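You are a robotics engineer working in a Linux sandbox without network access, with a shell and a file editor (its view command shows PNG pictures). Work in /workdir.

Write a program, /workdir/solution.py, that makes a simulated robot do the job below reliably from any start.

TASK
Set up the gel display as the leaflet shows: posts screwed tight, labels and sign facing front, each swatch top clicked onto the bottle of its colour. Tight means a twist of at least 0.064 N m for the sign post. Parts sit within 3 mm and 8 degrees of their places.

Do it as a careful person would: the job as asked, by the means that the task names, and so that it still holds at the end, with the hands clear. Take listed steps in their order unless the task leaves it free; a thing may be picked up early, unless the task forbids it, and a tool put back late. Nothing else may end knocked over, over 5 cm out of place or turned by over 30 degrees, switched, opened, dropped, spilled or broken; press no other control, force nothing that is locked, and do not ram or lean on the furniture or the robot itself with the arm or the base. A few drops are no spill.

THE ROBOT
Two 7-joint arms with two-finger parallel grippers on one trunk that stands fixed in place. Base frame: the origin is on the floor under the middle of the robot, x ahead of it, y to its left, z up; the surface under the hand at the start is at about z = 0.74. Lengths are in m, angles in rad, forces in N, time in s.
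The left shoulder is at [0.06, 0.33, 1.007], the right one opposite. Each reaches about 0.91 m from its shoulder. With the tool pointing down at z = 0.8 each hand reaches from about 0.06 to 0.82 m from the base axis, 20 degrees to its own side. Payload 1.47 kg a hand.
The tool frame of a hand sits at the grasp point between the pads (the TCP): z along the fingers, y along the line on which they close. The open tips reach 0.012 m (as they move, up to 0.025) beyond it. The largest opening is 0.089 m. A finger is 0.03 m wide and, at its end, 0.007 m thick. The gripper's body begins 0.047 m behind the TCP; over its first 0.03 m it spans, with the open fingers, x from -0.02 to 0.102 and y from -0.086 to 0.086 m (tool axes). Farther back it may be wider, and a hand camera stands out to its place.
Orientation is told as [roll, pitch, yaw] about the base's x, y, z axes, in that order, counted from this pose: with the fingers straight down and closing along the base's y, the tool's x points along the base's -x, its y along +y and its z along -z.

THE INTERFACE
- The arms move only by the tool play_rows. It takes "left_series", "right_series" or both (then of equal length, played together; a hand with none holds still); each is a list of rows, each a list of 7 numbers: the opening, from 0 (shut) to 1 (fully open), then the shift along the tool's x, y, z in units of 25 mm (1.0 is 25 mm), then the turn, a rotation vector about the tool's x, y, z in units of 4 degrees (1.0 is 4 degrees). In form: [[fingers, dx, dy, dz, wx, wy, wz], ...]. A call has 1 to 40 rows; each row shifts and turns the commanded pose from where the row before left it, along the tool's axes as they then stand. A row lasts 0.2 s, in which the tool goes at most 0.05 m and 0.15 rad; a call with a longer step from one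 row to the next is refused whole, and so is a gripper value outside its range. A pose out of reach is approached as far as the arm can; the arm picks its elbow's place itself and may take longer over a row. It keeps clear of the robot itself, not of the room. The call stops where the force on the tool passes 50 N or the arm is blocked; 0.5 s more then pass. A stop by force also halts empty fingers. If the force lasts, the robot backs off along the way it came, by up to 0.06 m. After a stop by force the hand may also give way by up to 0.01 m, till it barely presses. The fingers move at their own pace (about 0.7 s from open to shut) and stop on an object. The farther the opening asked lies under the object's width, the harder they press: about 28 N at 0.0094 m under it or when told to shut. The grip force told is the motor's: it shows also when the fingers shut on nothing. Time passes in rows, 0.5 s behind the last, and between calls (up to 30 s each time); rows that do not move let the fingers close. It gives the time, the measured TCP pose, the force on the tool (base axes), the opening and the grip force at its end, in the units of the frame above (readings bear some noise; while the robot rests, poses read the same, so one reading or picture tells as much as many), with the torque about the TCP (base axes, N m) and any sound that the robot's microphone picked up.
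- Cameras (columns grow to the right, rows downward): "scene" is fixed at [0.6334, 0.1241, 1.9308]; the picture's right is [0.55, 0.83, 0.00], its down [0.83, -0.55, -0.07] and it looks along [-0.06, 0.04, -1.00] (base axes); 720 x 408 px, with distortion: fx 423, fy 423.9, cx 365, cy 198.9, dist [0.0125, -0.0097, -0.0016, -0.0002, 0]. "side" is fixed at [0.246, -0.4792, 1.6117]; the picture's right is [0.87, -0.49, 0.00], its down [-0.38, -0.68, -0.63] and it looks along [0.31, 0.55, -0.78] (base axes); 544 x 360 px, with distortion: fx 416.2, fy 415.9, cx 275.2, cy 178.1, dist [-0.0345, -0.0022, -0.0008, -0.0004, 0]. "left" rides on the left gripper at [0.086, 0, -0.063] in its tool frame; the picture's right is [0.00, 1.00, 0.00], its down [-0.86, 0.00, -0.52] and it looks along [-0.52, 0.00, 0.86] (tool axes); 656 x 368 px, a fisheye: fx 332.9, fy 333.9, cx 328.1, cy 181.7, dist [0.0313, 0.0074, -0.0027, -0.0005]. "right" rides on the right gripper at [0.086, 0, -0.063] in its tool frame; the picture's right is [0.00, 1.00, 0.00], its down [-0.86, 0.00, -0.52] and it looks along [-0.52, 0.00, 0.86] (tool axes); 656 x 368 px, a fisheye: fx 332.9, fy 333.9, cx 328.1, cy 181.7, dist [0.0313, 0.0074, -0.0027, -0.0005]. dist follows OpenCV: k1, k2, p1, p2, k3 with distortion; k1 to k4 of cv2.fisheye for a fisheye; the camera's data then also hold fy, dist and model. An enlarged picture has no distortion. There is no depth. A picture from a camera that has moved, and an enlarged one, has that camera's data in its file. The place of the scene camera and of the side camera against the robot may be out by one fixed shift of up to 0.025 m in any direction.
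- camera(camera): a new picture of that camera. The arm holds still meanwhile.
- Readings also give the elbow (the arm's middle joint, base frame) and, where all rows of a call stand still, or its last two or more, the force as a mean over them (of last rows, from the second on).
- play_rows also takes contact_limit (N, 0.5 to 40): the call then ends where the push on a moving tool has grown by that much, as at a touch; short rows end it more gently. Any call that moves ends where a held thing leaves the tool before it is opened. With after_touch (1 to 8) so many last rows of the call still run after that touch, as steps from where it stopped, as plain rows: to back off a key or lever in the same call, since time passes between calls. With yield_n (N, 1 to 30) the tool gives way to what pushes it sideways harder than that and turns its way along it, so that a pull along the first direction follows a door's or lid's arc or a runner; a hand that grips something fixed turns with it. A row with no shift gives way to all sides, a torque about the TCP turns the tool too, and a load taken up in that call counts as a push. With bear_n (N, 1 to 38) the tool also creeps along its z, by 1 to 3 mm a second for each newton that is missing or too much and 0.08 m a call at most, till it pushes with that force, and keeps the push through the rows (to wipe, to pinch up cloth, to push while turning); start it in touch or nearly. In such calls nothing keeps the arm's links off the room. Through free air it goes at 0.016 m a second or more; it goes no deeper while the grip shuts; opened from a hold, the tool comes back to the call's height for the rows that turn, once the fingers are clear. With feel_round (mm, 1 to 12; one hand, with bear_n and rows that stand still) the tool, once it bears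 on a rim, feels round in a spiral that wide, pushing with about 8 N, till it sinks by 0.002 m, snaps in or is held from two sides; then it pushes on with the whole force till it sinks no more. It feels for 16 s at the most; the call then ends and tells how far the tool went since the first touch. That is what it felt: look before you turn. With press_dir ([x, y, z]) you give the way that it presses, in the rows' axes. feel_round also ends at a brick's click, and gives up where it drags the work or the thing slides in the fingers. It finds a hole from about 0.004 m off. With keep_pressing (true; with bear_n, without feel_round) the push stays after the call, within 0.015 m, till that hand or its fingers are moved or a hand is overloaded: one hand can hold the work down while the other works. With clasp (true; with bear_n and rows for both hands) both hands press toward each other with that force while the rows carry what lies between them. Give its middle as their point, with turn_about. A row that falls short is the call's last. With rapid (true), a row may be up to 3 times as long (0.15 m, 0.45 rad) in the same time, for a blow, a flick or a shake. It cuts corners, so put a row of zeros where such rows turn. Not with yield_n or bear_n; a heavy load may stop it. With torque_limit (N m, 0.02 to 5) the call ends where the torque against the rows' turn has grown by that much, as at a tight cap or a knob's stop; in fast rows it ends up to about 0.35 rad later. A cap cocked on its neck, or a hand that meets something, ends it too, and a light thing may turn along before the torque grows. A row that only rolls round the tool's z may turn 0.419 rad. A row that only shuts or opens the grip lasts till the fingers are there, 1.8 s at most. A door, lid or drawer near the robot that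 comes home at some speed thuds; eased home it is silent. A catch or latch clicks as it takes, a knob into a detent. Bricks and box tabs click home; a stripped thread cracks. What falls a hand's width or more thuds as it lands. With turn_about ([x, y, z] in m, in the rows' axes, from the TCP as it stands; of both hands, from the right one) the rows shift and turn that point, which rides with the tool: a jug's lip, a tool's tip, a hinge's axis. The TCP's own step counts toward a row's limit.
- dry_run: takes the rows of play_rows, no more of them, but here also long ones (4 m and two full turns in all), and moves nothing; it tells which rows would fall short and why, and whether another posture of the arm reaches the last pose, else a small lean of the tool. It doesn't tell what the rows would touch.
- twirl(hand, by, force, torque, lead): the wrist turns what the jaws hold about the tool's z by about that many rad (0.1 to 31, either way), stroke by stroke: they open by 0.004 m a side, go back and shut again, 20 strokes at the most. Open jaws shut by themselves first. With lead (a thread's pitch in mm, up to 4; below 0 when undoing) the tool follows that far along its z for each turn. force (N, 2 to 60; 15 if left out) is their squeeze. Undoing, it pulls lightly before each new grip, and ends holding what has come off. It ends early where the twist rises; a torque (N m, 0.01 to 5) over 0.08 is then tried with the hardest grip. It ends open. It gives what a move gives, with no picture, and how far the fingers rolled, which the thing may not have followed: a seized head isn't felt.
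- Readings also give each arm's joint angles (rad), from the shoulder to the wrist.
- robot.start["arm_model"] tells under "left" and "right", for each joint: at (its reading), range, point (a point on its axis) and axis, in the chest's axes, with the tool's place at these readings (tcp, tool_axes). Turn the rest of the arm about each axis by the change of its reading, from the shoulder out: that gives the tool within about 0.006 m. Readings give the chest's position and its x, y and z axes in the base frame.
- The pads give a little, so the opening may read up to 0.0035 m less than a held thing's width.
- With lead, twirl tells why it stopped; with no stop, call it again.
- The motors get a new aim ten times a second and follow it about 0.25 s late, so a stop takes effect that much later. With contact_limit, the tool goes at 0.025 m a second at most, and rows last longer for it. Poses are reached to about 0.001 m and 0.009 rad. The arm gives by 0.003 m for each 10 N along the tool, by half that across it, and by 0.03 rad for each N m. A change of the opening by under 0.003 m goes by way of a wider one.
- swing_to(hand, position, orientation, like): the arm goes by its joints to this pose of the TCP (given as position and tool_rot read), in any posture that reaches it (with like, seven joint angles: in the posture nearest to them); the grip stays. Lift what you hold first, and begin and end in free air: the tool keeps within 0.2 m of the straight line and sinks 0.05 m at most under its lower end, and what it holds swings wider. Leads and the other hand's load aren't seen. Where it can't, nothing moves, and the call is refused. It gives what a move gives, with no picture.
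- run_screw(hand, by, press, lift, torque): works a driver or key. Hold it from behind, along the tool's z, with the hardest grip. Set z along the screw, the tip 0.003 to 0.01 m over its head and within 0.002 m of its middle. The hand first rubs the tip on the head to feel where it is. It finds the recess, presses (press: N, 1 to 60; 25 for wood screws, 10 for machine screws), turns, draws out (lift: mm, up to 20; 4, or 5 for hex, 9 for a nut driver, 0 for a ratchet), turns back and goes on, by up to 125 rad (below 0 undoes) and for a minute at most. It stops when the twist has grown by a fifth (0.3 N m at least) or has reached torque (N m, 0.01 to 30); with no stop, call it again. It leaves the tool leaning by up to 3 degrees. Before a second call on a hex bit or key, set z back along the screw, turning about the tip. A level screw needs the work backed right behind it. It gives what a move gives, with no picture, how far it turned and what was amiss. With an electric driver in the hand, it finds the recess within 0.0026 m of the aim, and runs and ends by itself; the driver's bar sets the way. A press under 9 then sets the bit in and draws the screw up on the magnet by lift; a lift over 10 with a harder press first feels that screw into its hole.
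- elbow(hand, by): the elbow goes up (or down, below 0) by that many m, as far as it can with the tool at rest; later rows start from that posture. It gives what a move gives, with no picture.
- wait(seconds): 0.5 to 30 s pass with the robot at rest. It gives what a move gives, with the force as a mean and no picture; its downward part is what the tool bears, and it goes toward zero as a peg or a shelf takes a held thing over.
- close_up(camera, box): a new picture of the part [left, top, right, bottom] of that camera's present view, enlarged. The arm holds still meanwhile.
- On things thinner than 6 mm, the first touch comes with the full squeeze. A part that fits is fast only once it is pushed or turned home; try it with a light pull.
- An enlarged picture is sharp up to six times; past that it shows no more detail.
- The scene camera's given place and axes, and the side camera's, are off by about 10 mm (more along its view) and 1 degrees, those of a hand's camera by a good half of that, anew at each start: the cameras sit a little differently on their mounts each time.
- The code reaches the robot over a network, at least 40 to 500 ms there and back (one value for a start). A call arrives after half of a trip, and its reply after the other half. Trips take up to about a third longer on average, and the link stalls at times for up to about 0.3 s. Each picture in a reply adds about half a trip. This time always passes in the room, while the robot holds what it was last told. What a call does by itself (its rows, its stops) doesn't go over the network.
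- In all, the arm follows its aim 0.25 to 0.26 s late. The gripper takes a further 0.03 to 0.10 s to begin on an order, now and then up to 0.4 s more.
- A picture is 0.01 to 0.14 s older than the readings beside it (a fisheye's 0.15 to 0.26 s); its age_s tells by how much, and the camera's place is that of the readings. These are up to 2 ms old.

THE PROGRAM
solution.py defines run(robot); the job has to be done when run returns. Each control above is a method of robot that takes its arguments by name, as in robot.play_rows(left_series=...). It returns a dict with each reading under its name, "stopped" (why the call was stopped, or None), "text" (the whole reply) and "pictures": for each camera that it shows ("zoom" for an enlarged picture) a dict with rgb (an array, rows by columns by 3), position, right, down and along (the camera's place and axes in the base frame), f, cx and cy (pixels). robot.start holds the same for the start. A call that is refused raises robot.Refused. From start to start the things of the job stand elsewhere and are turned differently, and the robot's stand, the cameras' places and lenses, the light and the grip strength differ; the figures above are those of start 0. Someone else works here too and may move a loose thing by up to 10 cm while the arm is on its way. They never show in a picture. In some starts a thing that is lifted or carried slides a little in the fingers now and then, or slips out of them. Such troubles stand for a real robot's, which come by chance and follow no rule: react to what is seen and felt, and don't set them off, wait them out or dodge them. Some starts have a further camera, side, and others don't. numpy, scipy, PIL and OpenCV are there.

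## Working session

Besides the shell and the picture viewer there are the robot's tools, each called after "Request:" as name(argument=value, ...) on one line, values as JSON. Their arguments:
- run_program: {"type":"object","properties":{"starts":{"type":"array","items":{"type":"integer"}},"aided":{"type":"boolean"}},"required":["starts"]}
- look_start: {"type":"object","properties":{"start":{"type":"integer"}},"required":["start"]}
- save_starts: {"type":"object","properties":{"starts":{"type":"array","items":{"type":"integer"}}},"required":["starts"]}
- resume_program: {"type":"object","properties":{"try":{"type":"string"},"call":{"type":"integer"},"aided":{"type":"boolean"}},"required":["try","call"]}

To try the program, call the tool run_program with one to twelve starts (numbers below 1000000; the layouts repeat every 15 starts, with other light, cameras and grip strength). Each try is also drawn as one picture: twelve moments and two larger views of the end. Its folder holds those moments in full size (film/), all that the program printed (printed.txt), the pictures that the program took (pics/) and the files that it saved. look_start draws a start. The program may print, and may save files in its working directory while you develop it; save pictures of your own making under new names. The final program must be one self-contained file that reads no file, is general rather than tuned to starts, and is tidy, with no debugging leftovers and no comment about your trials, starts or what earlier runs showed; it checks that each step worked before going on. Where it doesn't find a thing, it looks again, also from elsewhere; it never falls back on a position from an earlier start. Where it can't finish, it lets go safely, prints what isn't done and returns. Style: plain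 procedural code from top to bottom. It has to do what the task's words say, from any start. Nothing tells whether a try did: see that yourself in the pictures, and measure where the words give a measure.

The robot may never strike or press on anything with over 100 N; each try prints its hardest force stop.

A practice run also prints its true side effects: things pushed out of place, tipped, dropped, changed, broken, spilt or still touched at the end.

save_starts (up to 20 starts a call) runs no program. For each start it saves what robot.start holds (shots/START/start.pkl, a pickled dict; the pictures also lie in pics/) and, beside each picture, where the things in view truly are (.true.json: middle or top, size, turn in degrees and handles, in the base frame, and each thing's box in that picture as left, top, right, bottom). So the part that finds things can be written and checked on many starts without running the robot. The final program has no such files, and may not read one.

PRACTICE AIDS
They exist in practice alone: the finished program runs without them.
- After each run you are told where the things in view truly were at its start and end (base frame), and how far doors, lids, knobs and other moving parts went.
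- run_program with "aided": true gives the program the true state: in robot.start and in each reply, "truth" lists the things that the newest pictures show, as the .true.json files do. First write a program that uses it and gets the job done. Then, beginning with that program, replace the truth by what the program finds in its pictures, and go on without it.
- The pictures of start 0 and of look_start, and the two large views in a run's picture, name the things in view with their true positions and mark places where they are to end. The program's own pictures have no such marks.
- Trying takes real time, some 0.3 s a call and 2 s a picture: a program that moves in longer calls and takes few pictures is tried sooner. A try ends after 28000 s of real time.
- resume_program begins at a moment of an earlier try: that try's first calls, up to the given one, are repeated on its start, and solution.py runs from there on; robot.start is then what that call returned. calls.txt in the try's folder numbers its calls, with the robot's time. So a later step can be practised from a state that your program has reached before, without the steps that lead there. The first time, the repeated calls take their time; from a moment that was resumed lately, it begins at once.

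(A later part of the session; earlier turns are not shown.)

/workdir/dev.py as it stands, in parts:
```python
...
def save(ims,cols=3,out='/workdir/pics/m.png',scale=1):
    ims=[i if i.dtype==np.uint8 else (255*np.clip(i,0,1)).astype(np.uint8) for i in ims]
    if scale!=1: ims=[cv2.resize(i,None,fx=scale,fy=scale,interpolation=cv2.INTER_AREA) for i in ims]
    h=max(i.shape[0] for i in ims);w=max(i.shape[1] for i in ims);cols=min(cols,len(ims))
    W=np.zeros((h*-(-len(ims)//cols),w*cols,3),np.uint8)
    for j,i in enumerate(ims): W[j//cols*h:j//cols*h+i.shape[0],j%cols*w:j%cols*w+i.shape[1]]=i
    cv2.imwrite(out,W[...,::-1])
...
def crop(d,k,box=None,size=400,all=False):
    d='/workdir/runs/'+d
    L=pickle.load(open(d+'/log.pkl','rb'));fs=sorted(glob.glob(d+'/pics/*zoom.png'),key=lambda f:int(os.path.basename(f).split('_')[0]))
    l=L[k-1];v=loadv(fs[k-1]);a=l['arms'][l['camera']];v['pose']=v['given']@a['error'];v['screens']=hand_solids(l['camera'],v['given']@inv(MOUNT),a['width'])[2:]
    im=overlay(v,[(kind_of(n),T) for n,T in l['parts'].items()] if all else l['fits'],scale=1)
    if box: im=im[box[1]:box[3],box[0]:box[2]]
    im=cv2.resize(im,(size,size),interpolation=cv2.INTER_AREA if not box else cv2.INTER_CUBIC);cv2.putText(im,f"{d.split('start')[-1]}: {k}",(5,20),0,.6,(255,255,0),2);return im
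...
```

Request:
run_program(starts=[101,104,105,106,108,109,110,111], aided=true)

```text
start 101: the program ran to its end; ended at 2170 s after 685 calls; force stops 0; side effects: none; picture: runs/027_start101/film.png
truly, at the start (base frame, m): display plinth middle [0.633, 0.15, 0.757], turned 90.0 degrees; display sign middle [0.805, -0.195, 0.777], turned -95.0 degrees; display riser middle [0.792, 0.54, 0.761], turned 82.0 degrees; red gel bottle middle [0.687, 0.441, 0.776], turned 47.0 degrees; orange gel bottle middle [0.468, 0.341, 0.776], turned -93.0 degrees; yellow gel bottle middle [0.75, 0.235, 0.776], turned -77.0 degrees; green gel bottle middle [0.538, 0.499, 0.776], turned -64.0 degrees; teal gel bottle middle [0.477, 0.262, 0.776], turned -82.0 degrees; blue gel bottle middle [0.582, 0.333, 0.776], turned -98.0 degrees; purple gel bottle middle [0.612, 0.442, 0.776], turned 95.0 degrees; pink gel bottle middle [0.58, 0.55, 0.776], turned -93.0 degrees; sign post middle [0.753, -0.146, 0.829], turned -95.0 degrees; sign post middle [0.746, -0.235, 0.829], turned -95.0 degrees; red swatch top middle [0.544, -0.095, 0.758], turned 128.0 degrees; orange swatch top middle [0.557, -0.211, 0.758], turned -69.0 degrees; yellow swatch top middle [0.752, 0.0, 0.758], turned -99.0 degrees
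truly, at the end (base frame, m): display plinth middle [0.434, 0.014, 0.757], turned 63.0 degrees; display sign middle [0.381, 0.041, 0.94], turned 63.0 degrees; display riser middle [0.418, 0.022, 0.783], turned -116.0 degrees; red gel bottle middle [0.376, -0.062, 0.832], turned 64.0 degrees; orange gel bottle middle [0.404, -0.006, 0.832], turned 62.0 degrees; yellow gel bottle middle [0.433, 0.05, 0.832], turned 64.0 degrees; green gel bottle middle [0.459, 0.104, 0.832], turned 64.0 degrees; teal gel bottle middle [0.434, -0.091, 0.79], turned 64.0 degrees; blue gel bottle middle [0.461, -0.035, 0.79], turned 63.0 degrees; purple gel bottle middle [0.489, 0.02, 0.79], turned 63.0 degrees; pink gel bottle middle [0.517, 0.076, 0.79], turned 63.0 degrees; sign post middle [0.429, 0.139, 0.842], turned -72.0 degrees; sign post middle [0.33, -0.057, 0.842], turned -74.0 degrees; red swatch top middle [0.376, -0.062, 0.876], turned 62.0 degrees; orange swatch top middle [0.404, -0.006, 0.876], turned 65.0 degrees; yellow swatch top middle [0.433, 0.05, 0.876], turned 64.0 degrees
Setback: the front of the red top was not made out
Setback: the right hand was stopped: stopped in row 21 (right hand): the held thing left the tool; 
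The display is set up.

start 104: the program ran to its end; ended at 2308 s after 722 calls; force stops 0; side effects: none; picture: runs/027_start104/film.png
truly, at the start (base frame, m): display plinth middle [0.612, 0.106, 0.757], turned -170.0 degrees; display sign middle [0.788, -0.196, 0.777], turned -91.0 degrees; display riser middle [0.838, 0.358, 0.761], turned 86.0 degrees; red gel bottle middle [0.752, 0.484, 0.776], turned -116.0 degrees; orange gel bottle middle [0.568, 0.42, 0.776], turned -86.0 degrees; yellow gel bottle middle [0.684, 0.245, 0.776], turned -100.0 degrees; green gel bottle middle [0.501, 0.485, 0.776], turned -109.0 degrees; teal gel bottle middle [0.573, 0.31, 0.776], turned -85.0 degrees; blue gel bottle middle [0.735, 0.321, 0.776], turned -76.0 degrees; purple gel bottle middle [0.647, 0.406, 0.776], turned -154.0 degrees; pink gel bottle middle [0.646, 0.523, 0.776], turned -116.0 degrees; sign post middle [0.733, -0.15, 0.829], turned -91.0 degrees; sign post middle [0.732, -0.24, 0.829], turned -91.0 degrees; red swatch top middle [0.512, -0.19, 0.758], turned 35.0 degrees; orange swatch top middle [0.676, -0.274, 0.758], turned -82.0 degrees; yellow swatch top middle [0.658, -0.05, 0.758], turned -102.0 degrees
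truly, at the end (base frame, m): display plinth middle [0.466, 0.034, 0.757], turned -169.0 degrees; display sign middle [0.478, -0.025, 0.94], turned -169.0 degrees; display riser middle [0.469, 0.017, 0.783], turned 11.0 degrees; red gel bottle middle [0.56, 0.035, 0.832], turned -169.0 degrees; orange gel bottle middle [0.5, 0.022, 0.832], turned -173.0 degrees; yellow gel bottle middle [0.438, 0.011, 0.832], turned -169.0 degrees; green gel bottle middle [0.378, -0.001, 0.832], turned -175.0 degrees; teal gel bottle middle [0.549, 0.097, 0.79], turned -169.0 degrees; blue gel bottle middle [0.488, 0.085, 0.79], turned -172.0 degrees; purple gel bottle middle [0.428, 0.074, 0.79], turned -170.0 degrees; pink gel bottle middle [0.367, 0.062, 0.79], turned -170.0 degrees; sign post middle [0.369, -0.046, 0.842], turned -76.0 degrees; sign post middle [0.586, -0.005, 0.842], turned -73.0 degrees; red swatch top middle [0.56, 0.035, 0.876], turned -168.0 degrees; orange swatch top middle [0.5, 0.022, 0.876], turned -169.0 degrees; yellow swatch top middle [0.438, 0.011, 0.876], turned -169.0 degrees
Setback: the left hand was stopped: stopped in row 8 (left hand): the held thing left the tool; the
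Setback: the left hand was stopped: stopped in row 12 (left hand): the held thing left the tool; th
The display is set up.

start 105: the program ran to its end; ended at 1885 s after 623 calls; force stops 0; side effects: none; picture: runs/027_start105/film.png
truly, at the start (base frame, m): display plinth middle [0.716, 0.171, 0.757], turned -173.0 degrees; display sign middle [0.795, -0.126, 0.777], turned -82.0 degrees; display riser middle [0.834, 0.529, 0.761], turned 106.0 degrees; red gel bottle middle [0.763, 0.357, 0.776], turned -90.0 degrees; orange gel bottle middle [0.527, 0.378, 0.776], turned -68.0 degrees; yellow gel bottle middle [0.726, 0.303, 0.776], turned -77.0 degrees; green gel bottle middle [0.739, 0.405, 0.776], turned -8.0 degrees; teal gel bottle middle [0.534, 0.223, 0.776], turned -94.0 degrees; blue gel bottle middle [0.681, 0.382, 0.776], turned -80.0 degrees; purple gel bottle middle [0.734, 0.488, 0.776], turned -92.0 degrees; pink gel bottle middle [0.674, 0.503, 0.776], turned -58.0 degrees; sign post middle [0.733, -0.09, 0.829], turned -82.0 degrees; sign post middle [0.746, -0.179, 0.829], turned -82.0 degrees; red swatch top middle [0.552, -0.122, 0.758], turned -108.0 degrees; orange swatch top middle [0.665, -0.291, 0.758], turned -58.0 degrees; yellow swatch top middle [0.66, -0.047, 0.758], turned 55.0 degrees
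truly, at the end (base frame, m): display plinth middle [0.453, 0.06, 0.757], turned -172.0 degrees; display sign middle [0.463, 0.0, 0.94], turned -172.0 degrees; display riser middle [0.457, 0.042, 0.783], turned 8.0 degrees; red gel bottle middle [0.548, 0.054, 0.832], turned -172.0 degrees; orange gel bottle middle [0.487, 0.046, 0.832], turned -172.0 degrees; yellow gel bottle middle [0.426, 0.037, 0.832], turned -172.0 degrees; green gel bottle middle [0.364, 0.03, 0.832], turned -173.0 degrees; teal gel bottle middle [0.539, 0.117, 0.79], turned -172.0 degrees; blue gel bottle middle [0.478, 0.109, 0.79], turned -170.0 degrees; purple gel bottle middle [0.416, 0.1, 0.79], turned -172.0 degrees; pink gel bottle middle [0.355, 0.091, 0.79], turned -172.0 degrees; sign post middle [0.353, -0.016, 0.842], turned -73.0 degrees; sign post middle [0.571, 0.015, 0.842], turned -69.0 degrees; red swatch top middle [0.548, 0.054, 0.876], turned -174.0 degrees; orange swatch top middle [0.487, 0.046, 0.876], turned -172.0 degrees; yellow swatch top middle [0.426, 0.037, 0.876], turned -170.0 degrees
The display is set up.

start 106: the program ran to its end; ended at 1733 s after 604 calls; force stops 0; side effects: none; picture: runs/027_start106/film.png
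truly, at the start (base frame, m): display plinth middle [0.68, 0.198, 0.757], turned 178.0 degrees; display sign middle [0.868, -0.134, 0.777], turned -82.0 degrees; display riser middle [0.844, 0.454, 0.761], turned -107.0 degrees; red gel bottle middle [0.74, 0.48, 0.776], turned -75.0 degrees; orange gel bottle middle [0.667, 0.383, 0.776], turned -98.0 degrees; yellow gel bottle middle [0.732, 0.328, 0.776], turned -91.0 degrees; green gel bottle middle [0.649, 0.559, 0.776], turned -87.0 degrees; teal gel bottle middle [0.558, 0.322, 0.776], turned -82.0 degrees; blue gel bottle middle [0.742, 0.386, 0.776], turned -12.0 degrees; purple gel bottle middle [0.568, 0.399, 0.776], turned 44.0 degrees; pink gel bottle middle [0.699, 0.582, 0.776], turned -100.0 degrees; sign post middle [0.806, -0.097, 0.829], turned -82.0 degrees; sign post middle [0.819, -0.186, 0.829], turned -82.0 degrees; red swatch top middle [0.597, -0.084, 0.758], turned -96.0 degrees; orange swatch top middle [0.59, -0.201, 0.758], turned 157.0 degrees; yellow swatch top middle [0.703, -0.016, 0.758], turned -112.0 degrees
truly, at the end (base frame, m): display plinth middle [0.479, 0.026, 0.757], turned -163.0 degrees; display sign middle [0.496, -0.032, 0.94], turned -163.0 degrees; display riser middle [0.485, 0.009, 0.783], turned 17.0 degrees; red gel bottle middle [0.573, 0.038, 0.832], turned -163.0 degrees; orange gel bottle middle [0.514, 0.019, 0.832], turned -163.0 degrees; yellow gel bottle middle [0.456, 0.0, 0.832], turned -162.0 degrees; green gel bottle middle [0.396, -0.018, 0.832], turned -169.0 degrees; teal gel bottle middle [0.553, 0.098, 0.79], turned -164.0 degrees; blue gel bottle middle [0.495, 0.079, 0.79], turned -163.0 degrees; purple gel bottle middle [0.435,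 0.061, 0.79], turned -162.0 degrees; pink gel bottle middle [0.377, 0.043, 0.79], turned -163.0 degrees; sign post middle [0.392, -0.065, 0.842], turned -63.0 degrees; sign post middle [0.602, 0.001, 0.842], turned -62.0 degrees; red swatch top middle [0.573, 0.038, 0.876], turned -164.0 degrees; orange swatch top middle [0.514, 0.019, 0.876], turned -162.0 degrees; yellow swatch top middle [0.456, 0.0, 0.876], turned -163.0 degrees
The display is set up.

start 108: the program ran to its end; ended at 1748 s after 618 calls; force stops 0; side effects: none; picture: runs/027_start108/film.png
truly, at the start (base frame, m): display plinth middle [0.598, -0.017, 0.757], turned -22.0 degrees; display sign middle [0.784, -0.295, 0.777], turned -86.0 degrees; display riser middle [0.869, 0.248, 0.761], turned 15.0 degrees; red gel bottle middle [0.671, 0.324, 0.776], turned -94.0 degrees; orange gel bottle middle [0.5, 0.239, 0.776], turned -69.0 degrees; yellow gel bottle middle [0.704, 0.162, 0.776], turned -63.0 degrees; green gel bottle middle [0.742, 0.368, 0.776], turned -112.0 degrees; teal gel bottle middle [0.646, 0.14, 0.776], turned -101.0 degrees; blue gel bottle middle [0.65, 0.246, 0.776], turned -97.0 degrees; purple gel bottle middle [0.576, 0.313, 0.776], turned -102.0 degrees; pink gel bottle middle [0.654, 0.406, 0.776], turned -120.0 degrees; sign post middle [0.725, -0.254, 0.829], turned -86.0 degrees; sign post middle [0.731, -0.344, 0.829], turned -86.0 degrees; red swatch top middle [0.52, -0.313, 0.758], turned -117.0 degrees; orange swatch top middle [0.551, -0.377, 0.758], turned -27.0 degrees; yellow swatch top middle [0.549, -0.185, 0.758], turned -58.0 degrees
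truly, at the end (base frame, m): display plinth middle [0.499, -0.013, 0.757], turned -23.0 degrees; display sign middle [0.522, 0.043, 0.94], turned -22.0 degrees; display riser middle [0.507, 0.003, 0.783], turned -22.0 degrees; red gel bottle middle [0.421, 0.038, 0.832], turned -23.0 degrees; orange gel bottle middle [0.478, 0.014, 0.832], turned -23.0 degrees; yellow gel bottle middle [0.536, -0.008, 0.832], turned -22.0 degrees; green gel bottle middle [0.594, -0.032, 0.832], turned -22.0 degrees; teal gel bottle middle [0.396, -0.021, 0.79], turned -23.0 degrees; blue gel bottle middle [0.454, -0.044, 0.79], turned -23.0 degrees; purple gel bottle middle [0.511, -0.068, 0.79], turned -23.0 degrees; pink gel bottle middle [0.567, -0.092, 0.79], turned -22.0 degrees; sign post middle [0.624, 0.001, 0.842], turned -60.0 degrees; sign post middle [0.421, 0.085, 0.842], turned -17.0 degrees; red swatch top middle [0.421, 0.038, 0.876], turned -24.0 degrees; orange swatch top middle [0.478, 0.014, 0.876], turned -24.0 degrees; yellow swatch top middle [0.536, -0.008, 0.876], turned -22.0 degrees
Setback: the left hand did not get to its place
The display is set up.

start 109: the program ran to its end; ended at 2027 s after 691 calls; force stops 0; side effects: none; picture: runs/027_start109/film.png
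truly, at the start (base frame, m): display plinth middle [0.502, 0.064, 0.757], turned -169.0 degrees; display sign middle [0.806, -0.108, 0.777], turned -96.0 degrees; display riser middle [0.903, 0.511, 0.761], turned 127.0 degrees; red gel bottle middle [0.731, 0.468, 0.776], turned -102.0 degrees; orange gel bottle middle [0.479, 0.309, 0.776], turned -142.0 degrees; yellow gel bottle middle [0.818, 0.19, 0.776], turned -50.0 degrees; green gel bottle middle [0.511, 0.511, 0.776], turned -122.0 degrees; teal gel bottle middle [0.561, 0.332, 0.776], turned 168.0 degrees; blue gel bottle middle [0.684, 0.324, 0.776], turned -120.0 degrees; purple gel bottle middle [0.566, 0.392, 0.776], turned -81.0 degrees; pink gel bottle middle [0.565, 0.45, 0.776], turned -89.0 degrees; sign post middle [0.755, -0.057, 0.829], turned -96.0 degrees; sign post middle [0.746, -0.147, 0.829], turned -96.0 degrees; red swatch top middle [0.542, -0.231, 0.758], turned -157.0 degrees; orange swatch top middle [0.727, -0.281, 0.758], turned -75.0 degrees; yellow swatch top middle [0.69, -0.063, 0.758], turned -91.0 degrees
truly, at the end (base frame, m): display plinth middle [0.469, 0.039, 0.757], turned -168.0 degrees; display sign middle [0.482, -0.022, 0.94], turned -168.0 degrees; display riser middle [0.472, 0.02, 0.783], turned -168.0 degrees; red gel bottle middle [0.562, 0.04, 0.832], turned -169.0 degrees; orange gel bottle middle [0.503, 0.026, 0.832], turned -169.0 degrees; yellow gel bottle middle [0.442, 0.014, 0.832], turned -171.0 degrees; green gel bottle middle [0.382, 0.001, 0.832], turned -169.0 degrees; teal gel bottle middle [0.55, 0.102, 0.79], turned -168.0 degrees; blue gel bottle middle [0.49, 0.09, 0.79], turned -168.0 degrees; purple gel bottle middle [0.429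, 0.078, 0.79], turned -170.0 degrees; pink gel bottle middle [0.368, 0.065, 0.79], turned -168.0 degrees; sign post middle [0.373, -0.043, 0.842], turned -84.0 degrees; sign post middle [0.589, 0.001, 0.842], turned -80.0 degrees; red swatch top middle [0.562, 0.04, 0.876], turned -168.0 degrees; orange swatch top middle [0.503, 0.026, 0.876], turned -168.0 degrees; yellow swatch top middle [0.442, 0.014, 0.876], turned -166.0 degrees
Setback: the red top is not where it was seen
Setback: the green top has slid in the right hand
The display is set up.

start 110: the program ran to its end; ended at 1941 s after 591 calls; force stops 0; side effects: none; picture: runs/027_start110/film.png
truly, at the start (base frame, m): display plinth middle [0.658, 0.062, 0.757], turned -170.0 degrees; display sign middle [0.818, -0.32, 0.777], turned -90.0 degrees; display riser middle [0.857, 0.375, 0.761], turned -84.0 degrees; red gel bottle middle [0.716, 0.377, 0.776], turned -88.0 degrees; orange gel bottle middle [0.555, 0.273, 0.776], turned -106.0 degrees; yellow gel bottle middle [0.713, 0.195, 0.776], turned -80.0 degrees; green gel bottle middle [0.55, 0.45, 0.776], turned -95.0 degrees; teal gel bottle middle [0.563, 0.219, 0.776], turned -101.0 degrees; blue gel bottle middle [0.765, 0.207, 0.776], turned -75.0 degrees; purple gel bottle middle [0.638, 0.412, 0.776], turned -38.0 degrees; pink gel bottle middle [0.773, 0.391, 0.776], turned -83.0 degrees; sign post middle [0.763, -0.274, 0.829], turned -90.0 degrees; sign post middle [0.762, -0.364, 0.829], turned -90.0 degrees; red swatch top middle [0.524, -0.162, 0.758], turned -91.0 degrees; orange swatch top middle [0.64, -0.278, 0.758], turned -129.0 degrees; yellow swatch top middle [0.716, -0.103, 0.758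], turned -120.0 degrees
truly, at the end (base frame, m): display plinth middle [0.49, 0.02, 0.757], turned -180.0 degrees; display sign middle [0.49, -0.04, 0.94], turned -180.0 degrees; display riser middle [0.49, 0.003, 0.783], turned -180.0 degrees; red gel bottle middle [0.583, 0.002, 0.832], turned -179.0 degrees; orange gel bottle middle [0.52, 0.002, 0.832], turned 180.0 degrees; yellow gel bottle middle [0.459, 0.002, 0.832], turned -180.0 degrees; green gel bottle middle [0.397, 0.002, 0.832], turned 180.0 degrees; teal gel bottle middle [0.584, 0.066, 0.79], turned -180.0 degrees; blue gel bottle middle [0.522, 0.066, 0.79], turned 180.0 degrees; purple gel bottle middle [0.459, 0.066, 0.79], turned -180.0 degrees; pink gel bottle middle [0.398, 0.067, 0.79], turned 180.0 degrees; sign post middle [0.381, -0.041, 0.842], turned -39.0 degrees; sign post middle [0.601, -0.04, 0.842], turned -43.0 degrees; red swatch top middle [0.583, 0.002, 0.876], turned 179.0 degrees; orange swatch top middle [0.52, 0.002, 0.876], turned 179.0 degrees; yellow swatch top middle [0.459, 0.002, 0.876], turned 179.0 degrees
The display is set up.

start 111: the program ran to its end; ended at 1834 s after 590 calls; force stops 0; side effects: none; picture: runs/027_start111/film.png
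truly, at the start (base frame, m): display plinth middle [0.616, 0.059, 0.757], turned -3.0 degrees; display sign middle [0.827, -0.197, 0.777], turned -80.0 degrees; display riser middle [0.782, 0.348, 0.761], turned -96.0 degrees; red gel bottle middle [0.694, 0.389, 0.776], turned -64.0 degrees; orange gel bottle middle [0.591, 0.289, 0.776], turned 167.0 degrees; yellow gel bottle middle [0.681, 0.238, 0.776], turned -94.0 degrees; green gel bottle middle [0.705, 0.505, 0.776], turned 69.0 degrees; teal gel bottle middle [0.625, 0.214, 0.776], turned -72.0 degrees; blue gel bottle middle [0.702, 0.299, 0.776], turned -122.0 degrees; purple gel bottle middle [0.53, 0.341, 0.776], turned -61.0 degrees; pink gel bottle middle [0.616, 0.413, 0.776], turned 46.0 degrees; sign post middle [0.764, -0.162, 0.829], turned -80.0 degrees; sign post middle [0.779, -0.25, 0.829], turned -80.0 degrees; red swatch top middle [0.515, -0.249, 0.758], turned -85.0 degrees; orange swatch top middle [0.588, -0.38, 0.758], turned -91.0 degrees; yellow swatch top middle [0.636, -0.058, 0.758], turned -176.0 degrees
truly, at the end (base frame, m): display plinth middle [0.492, -0.017, 0.757], turned 24.0 degrees; display sign middle [0.468, 0.039, 0.94], turned 24.0 degrees; display riser middle [0.485, -0.001, 0.783], turned -156.0 degrees; red gel bottle middle [0.4, -0.038, 0.832], turned 25.0 degrees; orange gel bottle middle [0.457, -0.013, 0.832], turned 24.0 degrees; yellow gel bottle middle [0.513, 0.012, 0.832], turned 25.0 degrees; green gel bottle middle [0.57, 0.037, 0.832], turned 23.0 degrees; teal gel bottle middle [0.426, -0.098, 0.79], turned 24.0 degrees; blue gel bottle middle [0.483, -0.072, 0.79], turned 24.0 degrees; purple gel bottle middle [0.54, -0.047, 0.79],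 turned 27.0 degrees; pink gel bottle middle [0.595, -0.021, 0.79], turned 24.0 degrees; sign post middle [0.367, -0.006, 0.842], turned -53.0 degrees; sign post middle [0.568, 0.083, 0.842], turned -56.0 degrees; red swatch top middle [0.4, -0.038, 0.876], turned 18.0 degrees; orange swatch top middle [0.457, -0.013, 0.876], turned 23.0 degrees; yellow swatch top middle [0.513, 0.012, 0.876], turned 23.0 degrees
Setback: the first post is not where it was seen
The display is set up.
```

```bash
cd /workdir; mkdir -p old/c7a && cp s?_*.py old/c7a/; for s in 101 104 105 106 108 109 110 111; do echo "== $s"; grep -n "SETBACK\|ADJUST\|ERROR\|ROOM\|ASIDE\|cpu" runs/027_start$s/debug.txt | cut -c1-230; done
```

```text
== 101
15:  35  136.8 ASIDE blue top
216: 308 1102.9 SETBACK the front of the red top was not made out inspect<fetch<install<work<carry_on<traced<attempt<attempt
419: 586 1898.0 SETBACK the right hand was stopped: stopped in row 21 (right hand): the held thing left the tool; the commanded pose is now the measured one move<travel<seat<fetch<install<work<carry_on<traced<attempt
495: 685 2169.7 cpu 187
== 104
249: 348 1230.6 ADJUST green top
274: 381 1320.3 ADJUST teal bottle
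337: 459 1523.0 ADJUST pink bottle
406: 560 1836.3 SETBACK the left hand was stopped: stopped in row 8 (left hand): the held thing left the tool; the commanded pose is now the measured one move<travel<seat<fetch<install<work<carry_on<traced<attempt
437: 590 1920.3 SETBACK the left hand was stopped: stopped in row 12 (left hand): the held thing left the tool; the commanded pose is now the measured one move<travel<set_down<fetch<install<work<carry_on<traced<attempt
537: 722 2308.0 cpu 183
== 105
16:  35  133.9 ASIDE green top
28:  56  215.0 ASIDE teal bottle
209: 297 1000.9 ADJUST green bottle
317: 443 1388.3 ADJUST blue bottle
448: 623 1884.6 cpu 159
== 106
15:  36  128.8 ASIDE green top
264: 370 1139.7 ADJUST green top
437: 604 1733.1 cpu 145
== 108
182: 255  831.3 SETBACK the left hand did not get to its place travel<seat<fetch<install<work<carry_on<traced<attempt<attempt
455: 618 1748.0 cpu 157
== 109
211: 306 1005.0 SETBACK the red top is not where it was seen inspect<fetch<install<work<carry_on<traced<attempt<attempt
284: 409 1280.0 SETBACK the green top has slid in the right hand measure_load<seat<fetch<install<work<carry_on<traced<attempt<attempt
368: 527 1588.7 ADJUST purple bottle
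489: 691 2026.8 cpu 165
== 110
133: 199  794.8 ADJUST red bottle
308: 426 1444.0 ADJUST purple bottle
429: 591 1940.5 cpu 157
== 111
35:  66  253.1 SETBACK the first post is not where it was seen inspect<fetch<install<work<carry_on<traced<attempt<attempt
373: 518 1650.9 ADJUST purple top
425: 590 1834.3 cpu 153
```

```bash
cd /workdir && sed -n 205,232p runs/027_start101/debug.txt | cut -c1-170; echo; sed -n 172,200p runs/027_start108/debug.txt | cut -c1-200; echo; sed -n 205,230p runs/027_start109/debug.txt | cut -c1-170; echo; sed -n 274,305p runs/027_start109/debug.txt | cut -c1-170; echo;  sed -n 24,52p runs/027_start111/debug.txt | cut -c1-170
```

```text
 291 1046.1   play_rows play<press<seat {'bear_n': 1} z 0.8715 F [-0.6, -0.8, 0.1] w 0.0179
 292 1046.1   load pic76 share 1.00 d [ 1.1 -0.1 -0.3] 1.2 off 0.8 0.2 0.9 true-fit [-0.5 -0.7  0.3]
 295 1050.2   refine see_at_place bottle pic77 share 1.00 d [-0.4 -0.7  0. ] 2.2
 295 1050.2  done green bottle (459.7 105.1 796.0 y65.4 l0.0) true (459 105 796 y64 l0)
 295 1050.2 INSTALL red top
 298 1066.6   swing_to swing<rest<nearer_hand {} z 1.0198 F [-0.5, 0.9, -0.6] w 0.0337 [-0.6 -0.7 -0.2  2.5 -0.2  1.4  0.2]
 299 1068.0   elbow travel<look_at<inspect {'by': 0.3} z 1.0188 F [-0.4, -0.9, 0.7] w 0.03 [-0.5 -0.7 -0.3  2.5 -0.2  1.4  0.2]
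 302 1079.9   refine inspect top pic78 share 0.73 d [0.2 0.5 0. ] 0.0
 304 1088.3   refine inspect top pic79 share 0.71 d [-0.2 -0.4  0. ] 0.0
 306 1095.5   refine inspect top pic80 share 0.69 d [-0.1  0.1  0. ] 0.0
 308 1102.9   refine inspect top pic81 share 0.70 d [-0.   0.2  0. ] 0.0
 308 1102.9 SETBACK the front of the red top was not made out inspect<fetch<install<work<carry_on<traced<attempt<attempt
 313 1112.0   elbow travel<rest<overview {'by': 0.3} z 0.8191 F [1.3, 0.5, 0.6] w 0.04 [ 1.1  0.3 -0.6  2.3  0.3  0.4  2.4]
 319 1124.9   refine survey plinth pic85 share 1.00 d [1.  1.5 0. ] 0.1
 320 1129.7   elbow travel<audit<survey {'by': 0.3} z 1.0217 F [-0.6, -0.1, -0.1] w 0.04 [-0.7 -0.7 -0.2  2.5 -0.1  1.4  0.1]
 324 1142.5   refine audit plinth pic87 share 0.94 d [-0.  -0.2  0. ] 0.1
 324 1142.5   refine see_at_place top pic87 share 0.26 d [-0.6 -3.1 -2.1] 0.8
 324 1142.5   refine see_at_place top pic87 share 0.35 d [-0.4 -5.1 -6.5] 1.1
 326 1149.5   refine see_at_place top pic88 share 0.25 d [ 1.7 -5.5  0. ] 0.9
 326 1149.5   refine see_at_place top pic88 share 0.16 d [-1.  3.  0.] 3.5
 326 1149.5 AUDIT there 7 fitted 7
 326 1149.5 found missing [] (435.0 15.0 740.0 y63.3 l0.0)
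 326 1149.5 INSTALL red top
 328 1163.8   refine inspect top pic89 share 0.73 d [-0.5 -0.7  0. ] 0.0
 330 1170.1   refine inspect top pic90 share 0.72 d [-0.   0.1  0. ] 0.0
 330 1170.1   refine inspect top pic90 share 0.93 d [ 0. -0.  0.] 0.0
 330 1170.1  inspected red top (544.6 -94.6 740.0 y128.0 l0.0) true (544 -95 740 y128 l0)
 330 1170.1  close_on right red top cost 0 roll -0.74

 242  793.7  done yellow bottle (535.7 -9.2 796.0 y-22.9 l0.0) true (536 -8 796 y-23 l0)
 242  793.7 INSTALL green bottle
 243  794.9   elbow travel<look_at<inspect {'by': 0.3} z 0.9008 F [0.6, 0.8, -0.1] w 0.0337 [ 3.  -0.6 -2.2  1.6 -0.5  1.2  0.6]
 246  804.6   refine inspect bottle pic67 share 0.97 d [ 0.4 -0.7  0. ] 6.5
 246  804.6   refine inspect bottle pic67 share 0.98 d [ 0. -0.  0.] 0.0
 246  804.6  inspected green bottle (741.4 368.3 740.0 y-111.5 l0.0) true (742 368 740 y-112 l0)
 246  804.6  close_on left green bottle cost 0 roll -2.19
 249  810.9   refine close_on bottle pic68 share 1.00 d [0.4 0.1 0. ] 0.0
 250  813.9   play_rows play<close_on<take_hold {'contact_limit': 5} z 0.8114 F [0.2, 0.5, 0.4] w 0.0337
 251  815.3   width 0.0173 err [1.5 0.3 1.2] lag [-0.2 -1.1  1.9] [-0.9  0.2  0.8]
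 255  831.3 SETBACK the left hand did not get to its place travel<seat<fetch<install<work<carry_on<traced<attempt<attempt
 257  833.4   play_rows play<raise_load<free_hand {'contact_limit': 6} z 1.0247 F [-0.1, -0.9, -0.9] w 0.0173
 257  833.4  set_down (430.0 280.0 740.0 y0.0 l0.0)
 258  834.3   elbow travel<set_down<free_hand {'by': 0.3} z 1.0247 F [0.3, -1.3, -0.6] w 0.0173 [ 3.1 -1.1 -1.6  1.  -1.1  1.8 -1. ]
 260  840.4   load pic69 share 0.73 d [-0.2  0.6  0.2] 0.4  true-fit [-0.7 -0.4 -0.7]
 262  852.1   play_rows play<lower<set_down {'contact_limit': 2.0} z 0.8113 F [0.4, 0.0, 1.4] w 0.0173 stopped=stopped in row 34 (left hand): the force on the tool changed by as much as was asked; the
 268  861.5   elbow travel<rest<overview {'by': 0.3} z 0.8471 F [0.7, -0.5, 0.7] w 0.0337 [ 0.6 -0.1 -0.5  2.6 -0.1  0.7 -1.9]
 274  871.4   refine survey plinth pic73 share 1.00 d [-0.4  0.9  0. ] 0.4
 275  874.2   elbow travel<audit<survey {'by': 0.3} z 1.0193 F [0.8, 0.2, 0.8] w 0.0395 [-0.5 -0.7 -0.3  2.5 -0.2  1.4  0.2]
 279  885.6   elbow travel<audit<survey {'by': 0.3} z 1.0248 F [-0.6, -0.4, 0.1] w 0.0395 [ 0.4 -0.6  0.2  2.5  0.1  1.   2.6]
 281  890.6   refine audit plinth pic75 share 0.99 d [-0.2  0.1  0. ] 0.0
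 281  890.6   refine see_at_place bottle pic75 share 0.39 d [ 4.8  3.1 -6.8] 2.2
 281  890.6   refine see_at_place bottle pic75 share 0.30 d [ 5.4  3.9 -0.3] 3.7
 283  899.7   refine see_at_place bottle pic76 share 0.30 d [1.2 4.5 0. ] 5.2
 283  899.7   refine see_at_place bottle pic76 share 0.28 d [-0.5  0.8  0. ] 3.9
 283  899.7 AUDIT there 6 fitted 6
 283  899.7 found missing [] (498.6 -13.2 740.0 y-22.5 l0.0)
 283  899.7 INSTALL green bottle
 288  924.6   refine inspect bottle pic77 share 0.61 d [-1.9 -0.   0. ] 23.6

 294  961.4 INSTALL red top
 299  983.2   refine inspect top pic78 share 0.00 d [-0.5 -0.  -0.1] 0.7
 301  991.3   refine inspect top pic79 share 0.00 d [0. 0. 0.] 0.0
 303  997.2   refine inspect top pic80 share 0.00 d [0. 0. 0.] 0.0
 304  999.3   elbow travel<look_at<inspect {'by': 0.3} z 0.8424 F [0.0, -0.6, -0.3] w 0.0295 [ 0.2  0.5 -0.1  1.8  0.1  0.9  1.4]
 306 1005.0   refine inspect top pic81 share 0.05 d [-2.8  0.2 -0. ] 9.0
 306 1005.0 SETBACK the red top is not where it was seen inspect<fetch<install<work<carry_on<traced<attempt<attempt
 316 1022.6   refine survey plinth pic85 share 1.00 d [-0.3 -0.9  0. ] 0.1
 317 1025.5   elbow travel<audit<survey {'by': 0.3} z 1.0205 F [-0.1, -0.2, 0.4] w 0.0408 [-0.5 -0.7 -0.3  2.5 -0.2  1.4  0.2]
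 321 1037.8   refine audit plinth pic87 share 1.00 d [-0.3 -0.1  0. ] 0.1
 321 1037.8   refine see_at_place top pic87 share 0.44 d [ 2.9 -3.6 -5.2] 1.3
 321 1037.8   refine see_at_place top pic87 share 0.45 d [ 3.6 -2.9  1.6] 1.5
 322 1040.0   elbow travel<look_at<see_at_place {'by': 0.3} z 1.0254 F [0.0, 0.5, 0.5] w 0.0408 [ 0.2 -0.8  0.3  2.6  0.3  1.1  2.3]
 324 1044.3   refine see_at_place top pic88 share 0.25 d [2.4 5.3 0. ] 1.3
 324 1044.3   refine see_at_place top pic88 share 0.17 d [ 3.  -1.2  0. ] 11.3
 324 1044.3 AUDIT there 7 fitted 7
 324 1044.3 found missing [] (469.1 37.5 740.0 y-168.4 l0.0)
 324 1044.3 INSTALL red top
 326 1059.8   elbow travel<look_at<inspect {'by': 0.3} z 1.0189 F [0.1, -0.4, -0.1] w 0.0397 [-0.5 -0.7 -0.3  2.5 -0.2  1.4  0.2]
 329 1070.7   refine inspect top pic89 share 0.74 d [0.6 0.4 0. ] 0.0
 331 1077.4   refine inspect top pic90 share 0.69 d [-0.2 -0.1  0. ] 0.0
 333 1083.6   refine inspect top pic91 share 0.72 d [-0.2 -0.   0. ] 0.0
 333 1083.6   refine inspect top pic91 share 0.91 d [ 0. -0.  0.] 0.0
 333 1083.6  inspected red top (610.2 -299.8 740.0 y-141.9 l0.0) true (610 -298 740 y-142 l0)
 333 1083.6  close_on right red top cost 0 roll -0.09
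 335 1088.6   elbow travel<close_on<take_hold {'by': 0.3} z 0.8426 F [-0.5, 0.5, -0.3] w 0.0397 [ 0.3  0.6 -0.4  1.6  0.3  1.   0.8]

 395 1236.8 INSTALL green top
 398 1249.3   refine inspect top pic105 share 0.78 d [-0.3 -0.3  0. ] 0.0
 400 1257.3   refine inspect top pic106 share 0.71 d [-0.2 -0.4  0. ] 0.0
 400 1257.3   refine inspect top pic106 share 0.87 d [-0.  0.  0.] 0.0
 400 1257.3  inspected green top (515.6 -110.7 740.0 y175.5 l0.0) 
 400 1257.3  close_on right green top cost 0 roll -0.26
 403 1266.5   refine close_on top pic107 share 0.97 d [0.4 0.  0. ] 0.1
 404 1269.7   play_rows play<close_on<take_hold {'contact_limit': 5} z 0.7666 F [-0.1, 0.6, -0.7] w 0.0395
 405 1271.3   width 0.0234 err [ 0.7 -0.9  0.1] lag [ 0.  -0.6  0.6] [0.1 0.5 0.5]
 409 1280.0   load pic108 share 0.48 d [ 0.1 -1.4  8. ] 38.9 off 1.4 15.0 39.2
 409 1280.0 SETBACK the green top has slid in the right hand measure_load<seat<fetch<install<work<carry_on<traced<attempt<attempt
 413 1287.0   play_rows play<raise_load<free_hand {'contact_limit': 6} z 0.9231 F [-0.4, -0.6, 0.4] w 0.0234
 413 1287.0  set_down (430.0 -290.0 740.0 y0.0 l0.0)
 416 1298.0   load pic109 share 0.27 d [ 0.2  0.9 -2.5] 17.1 
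 418 1307.0   play_rows play<lower<set_down {'contact_limit': 2.0} z 0.765 F [0.1, -0.5, -0.1] w 0.0234 stopped=stopped in row 27 (right hand): the force on the tool chan
 427 1323.3   refine survey plinth pic113 share 1.00 d [0.3 0.1 0. ] 0.1
 431 1336.4   refine audit plinth pic115 share 1.00 d [-0.1 -0.2  0. ] 0.1
 431 1336.4   refine see_at_place top pic115 share 0.46 d [-1.3 -5.2 -7.3] 0.5
 431 1336.4   refine see_at_place top pic115 share 0.20 d [-3.6 -4.5  1.7] 2.4
 433 1340.7   refine see_at_place top pic116 share 0.23 d [-3.6  4.4  0. ] 0.1
 433 1340.7   refine see_at_place top pic116 share 0.17 d [-1.7 -2.6  0. ] 20.4
 433 1340.7 AUDIT there 10 fitted 10
 433 1340.7 found missing [] (469.3 37.4 740.0 y-168.4 l0.0)
 433 1340.7 INSTALL green top
 436 1357.4   elbow travel<look_at<inspect {'by': 0.3} z 1.0198 F [0.7, 0.3, -0.2] w 0.0405 [-0.8 -0.7 -0.1  2.5 -0.1  1.3  0.1]
 439 1367.3   refine inspect top pic117 share 0.90 d [ 0.2 -0.2  0. ] 0.0
 441 1373.3   refine inspect top pic118 share 0.82 d [-0.3  0.1  0. ] 0.0
 441 1373.3   refine inspect top pic118 share 0.94 d [0. 0. 0.] 0.0
 441 1373.3  inspected green top (428.9 -290.1 740.0 y9.2 l0.0) 
 441 1373.3  close_on right green top cost 0 roll 2.04
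 444 1384.6   refine close_on top pic119 share 0.90 d [-0.4  0.3  0. ] 0.6
 445 1387.8   play_rows play<close_on<take_hold {'contact_limit': 5} z 0.7664 F [-0.6, 0.1, -0.1] w 0.0405

  55  210.6   refine see_at_place post pic22 share 0.07 d [-0.6 -4.2  0. ] 0.0
  57  216.0   refine see_at_place post pic23 share 0.07 d [-6.8  0.1  0. ] 0.0
  57  216.0   refine see_at_place post pic23 share 0.09 d [-3.  -1.5  0. ] 0.0
  57  216.0 AUDIT there 0 fitted 0
  57  216.0 found missing [] (491.7 -16.5 740.0 y24.3 l0.0)
  57  216.0 INSTALL first post
  59  235.1   refine inspect post pic24 share 0.66 d [ 0.7 -0.6  0. ] 0.4
  60  237.9   elbow travel<look_at<inspect {'by': 0.3} z 0.9248 F [0.3, 0.0, -0.3] w 0.0886 [-0.2  0.4  0.6  1.7 -0.4  0.8 -0.9]
  62  242.9   refine inspect post pic25 share 0.28 d [ 0.3 -0.4  0. ] 0.0
  64  247.3   refine inspect post pic26 share 0.25 d [0.2 0.1 0. ] 0.3
  66  253.1   refine inspect post pic27 share 0.24 d [ 0.3 -0.4  0. ] 0.0
  66  253.1 SETBACK the first post is not where it was seen inspect<fetch<install<work<carry_on<traced<attempt<attempt
  76  269.6   refine survey plinth pic31 share 1.00 d [ 0.8 -0.5  0. ] 0.0
  80  284.3   refine audit plinth pic33 share 1.00 d [-0.7  0.3  0. ] 0.0
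  80  284.3   refine see_at_place post pic33 share 0.04 d [-4.  -1.7  0. ] 0.0
  80  284.3   refine see_at_place post pic33 share 0.03 d [-1.6 -1.3  0. ] 0.0
  82  289.8   refine see_at_place post pic34 share 0.06 d [-6.1  0.6  0. ] 0.0
  82  289.8   refine see_at_place post pic34 share 0.08 d [-2.3 -2.3  0. ] 0.0
  82  289.8 AUDIT there 0 fitted 0
  82  289.8 found missing [] (491.7 -16.7 740.0 y24.3 l0.0)
  82  289.8 INSTALL first post
  84  309.4   refine inspect post pic35 share 0.99 d [-1.3  1.3  0. ] 0.0
  84  309.4   refine inspect post pic35 share 0.99 d [ 3.  -4.1  0. ] 0.0
  84  309.4   refine inspect post pic35 share 1.00 d [-5.7  6.7  0. ] 0.0
  86  313.8   refine inspect post pic36 share 0.99 d [0.2 0.1 0. ] 0.0
  86  313.8   refine inspect post pic36 share 0.76 d [-5.4  6.7  0. ] 0.0
  86  313.8   refine inspect post pic36 share 0.99 d [0.2 0.1 0. ] 0.0
  86  313.8   refine inspect post pic36 share 0.99 d [ 0. -0.  0.] 0.0
  86  313.8  inspected first post (763.9 -159.6 750.0 y0.0 l0.0) true (764 -162 750 y-80 l0)
```

```bash
cd /workdir && export OMP_NUM_THREADS=1; python3 - <<'EOF'
exec(open("dev.py").read())
save([crop('027_start101',k) for k in (78,79,80,81)]+[crop('027_start109',k) for k in (107,108,109)]+[crop('027_start111',24)],4)
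EOF
```

```text
(no output)
```

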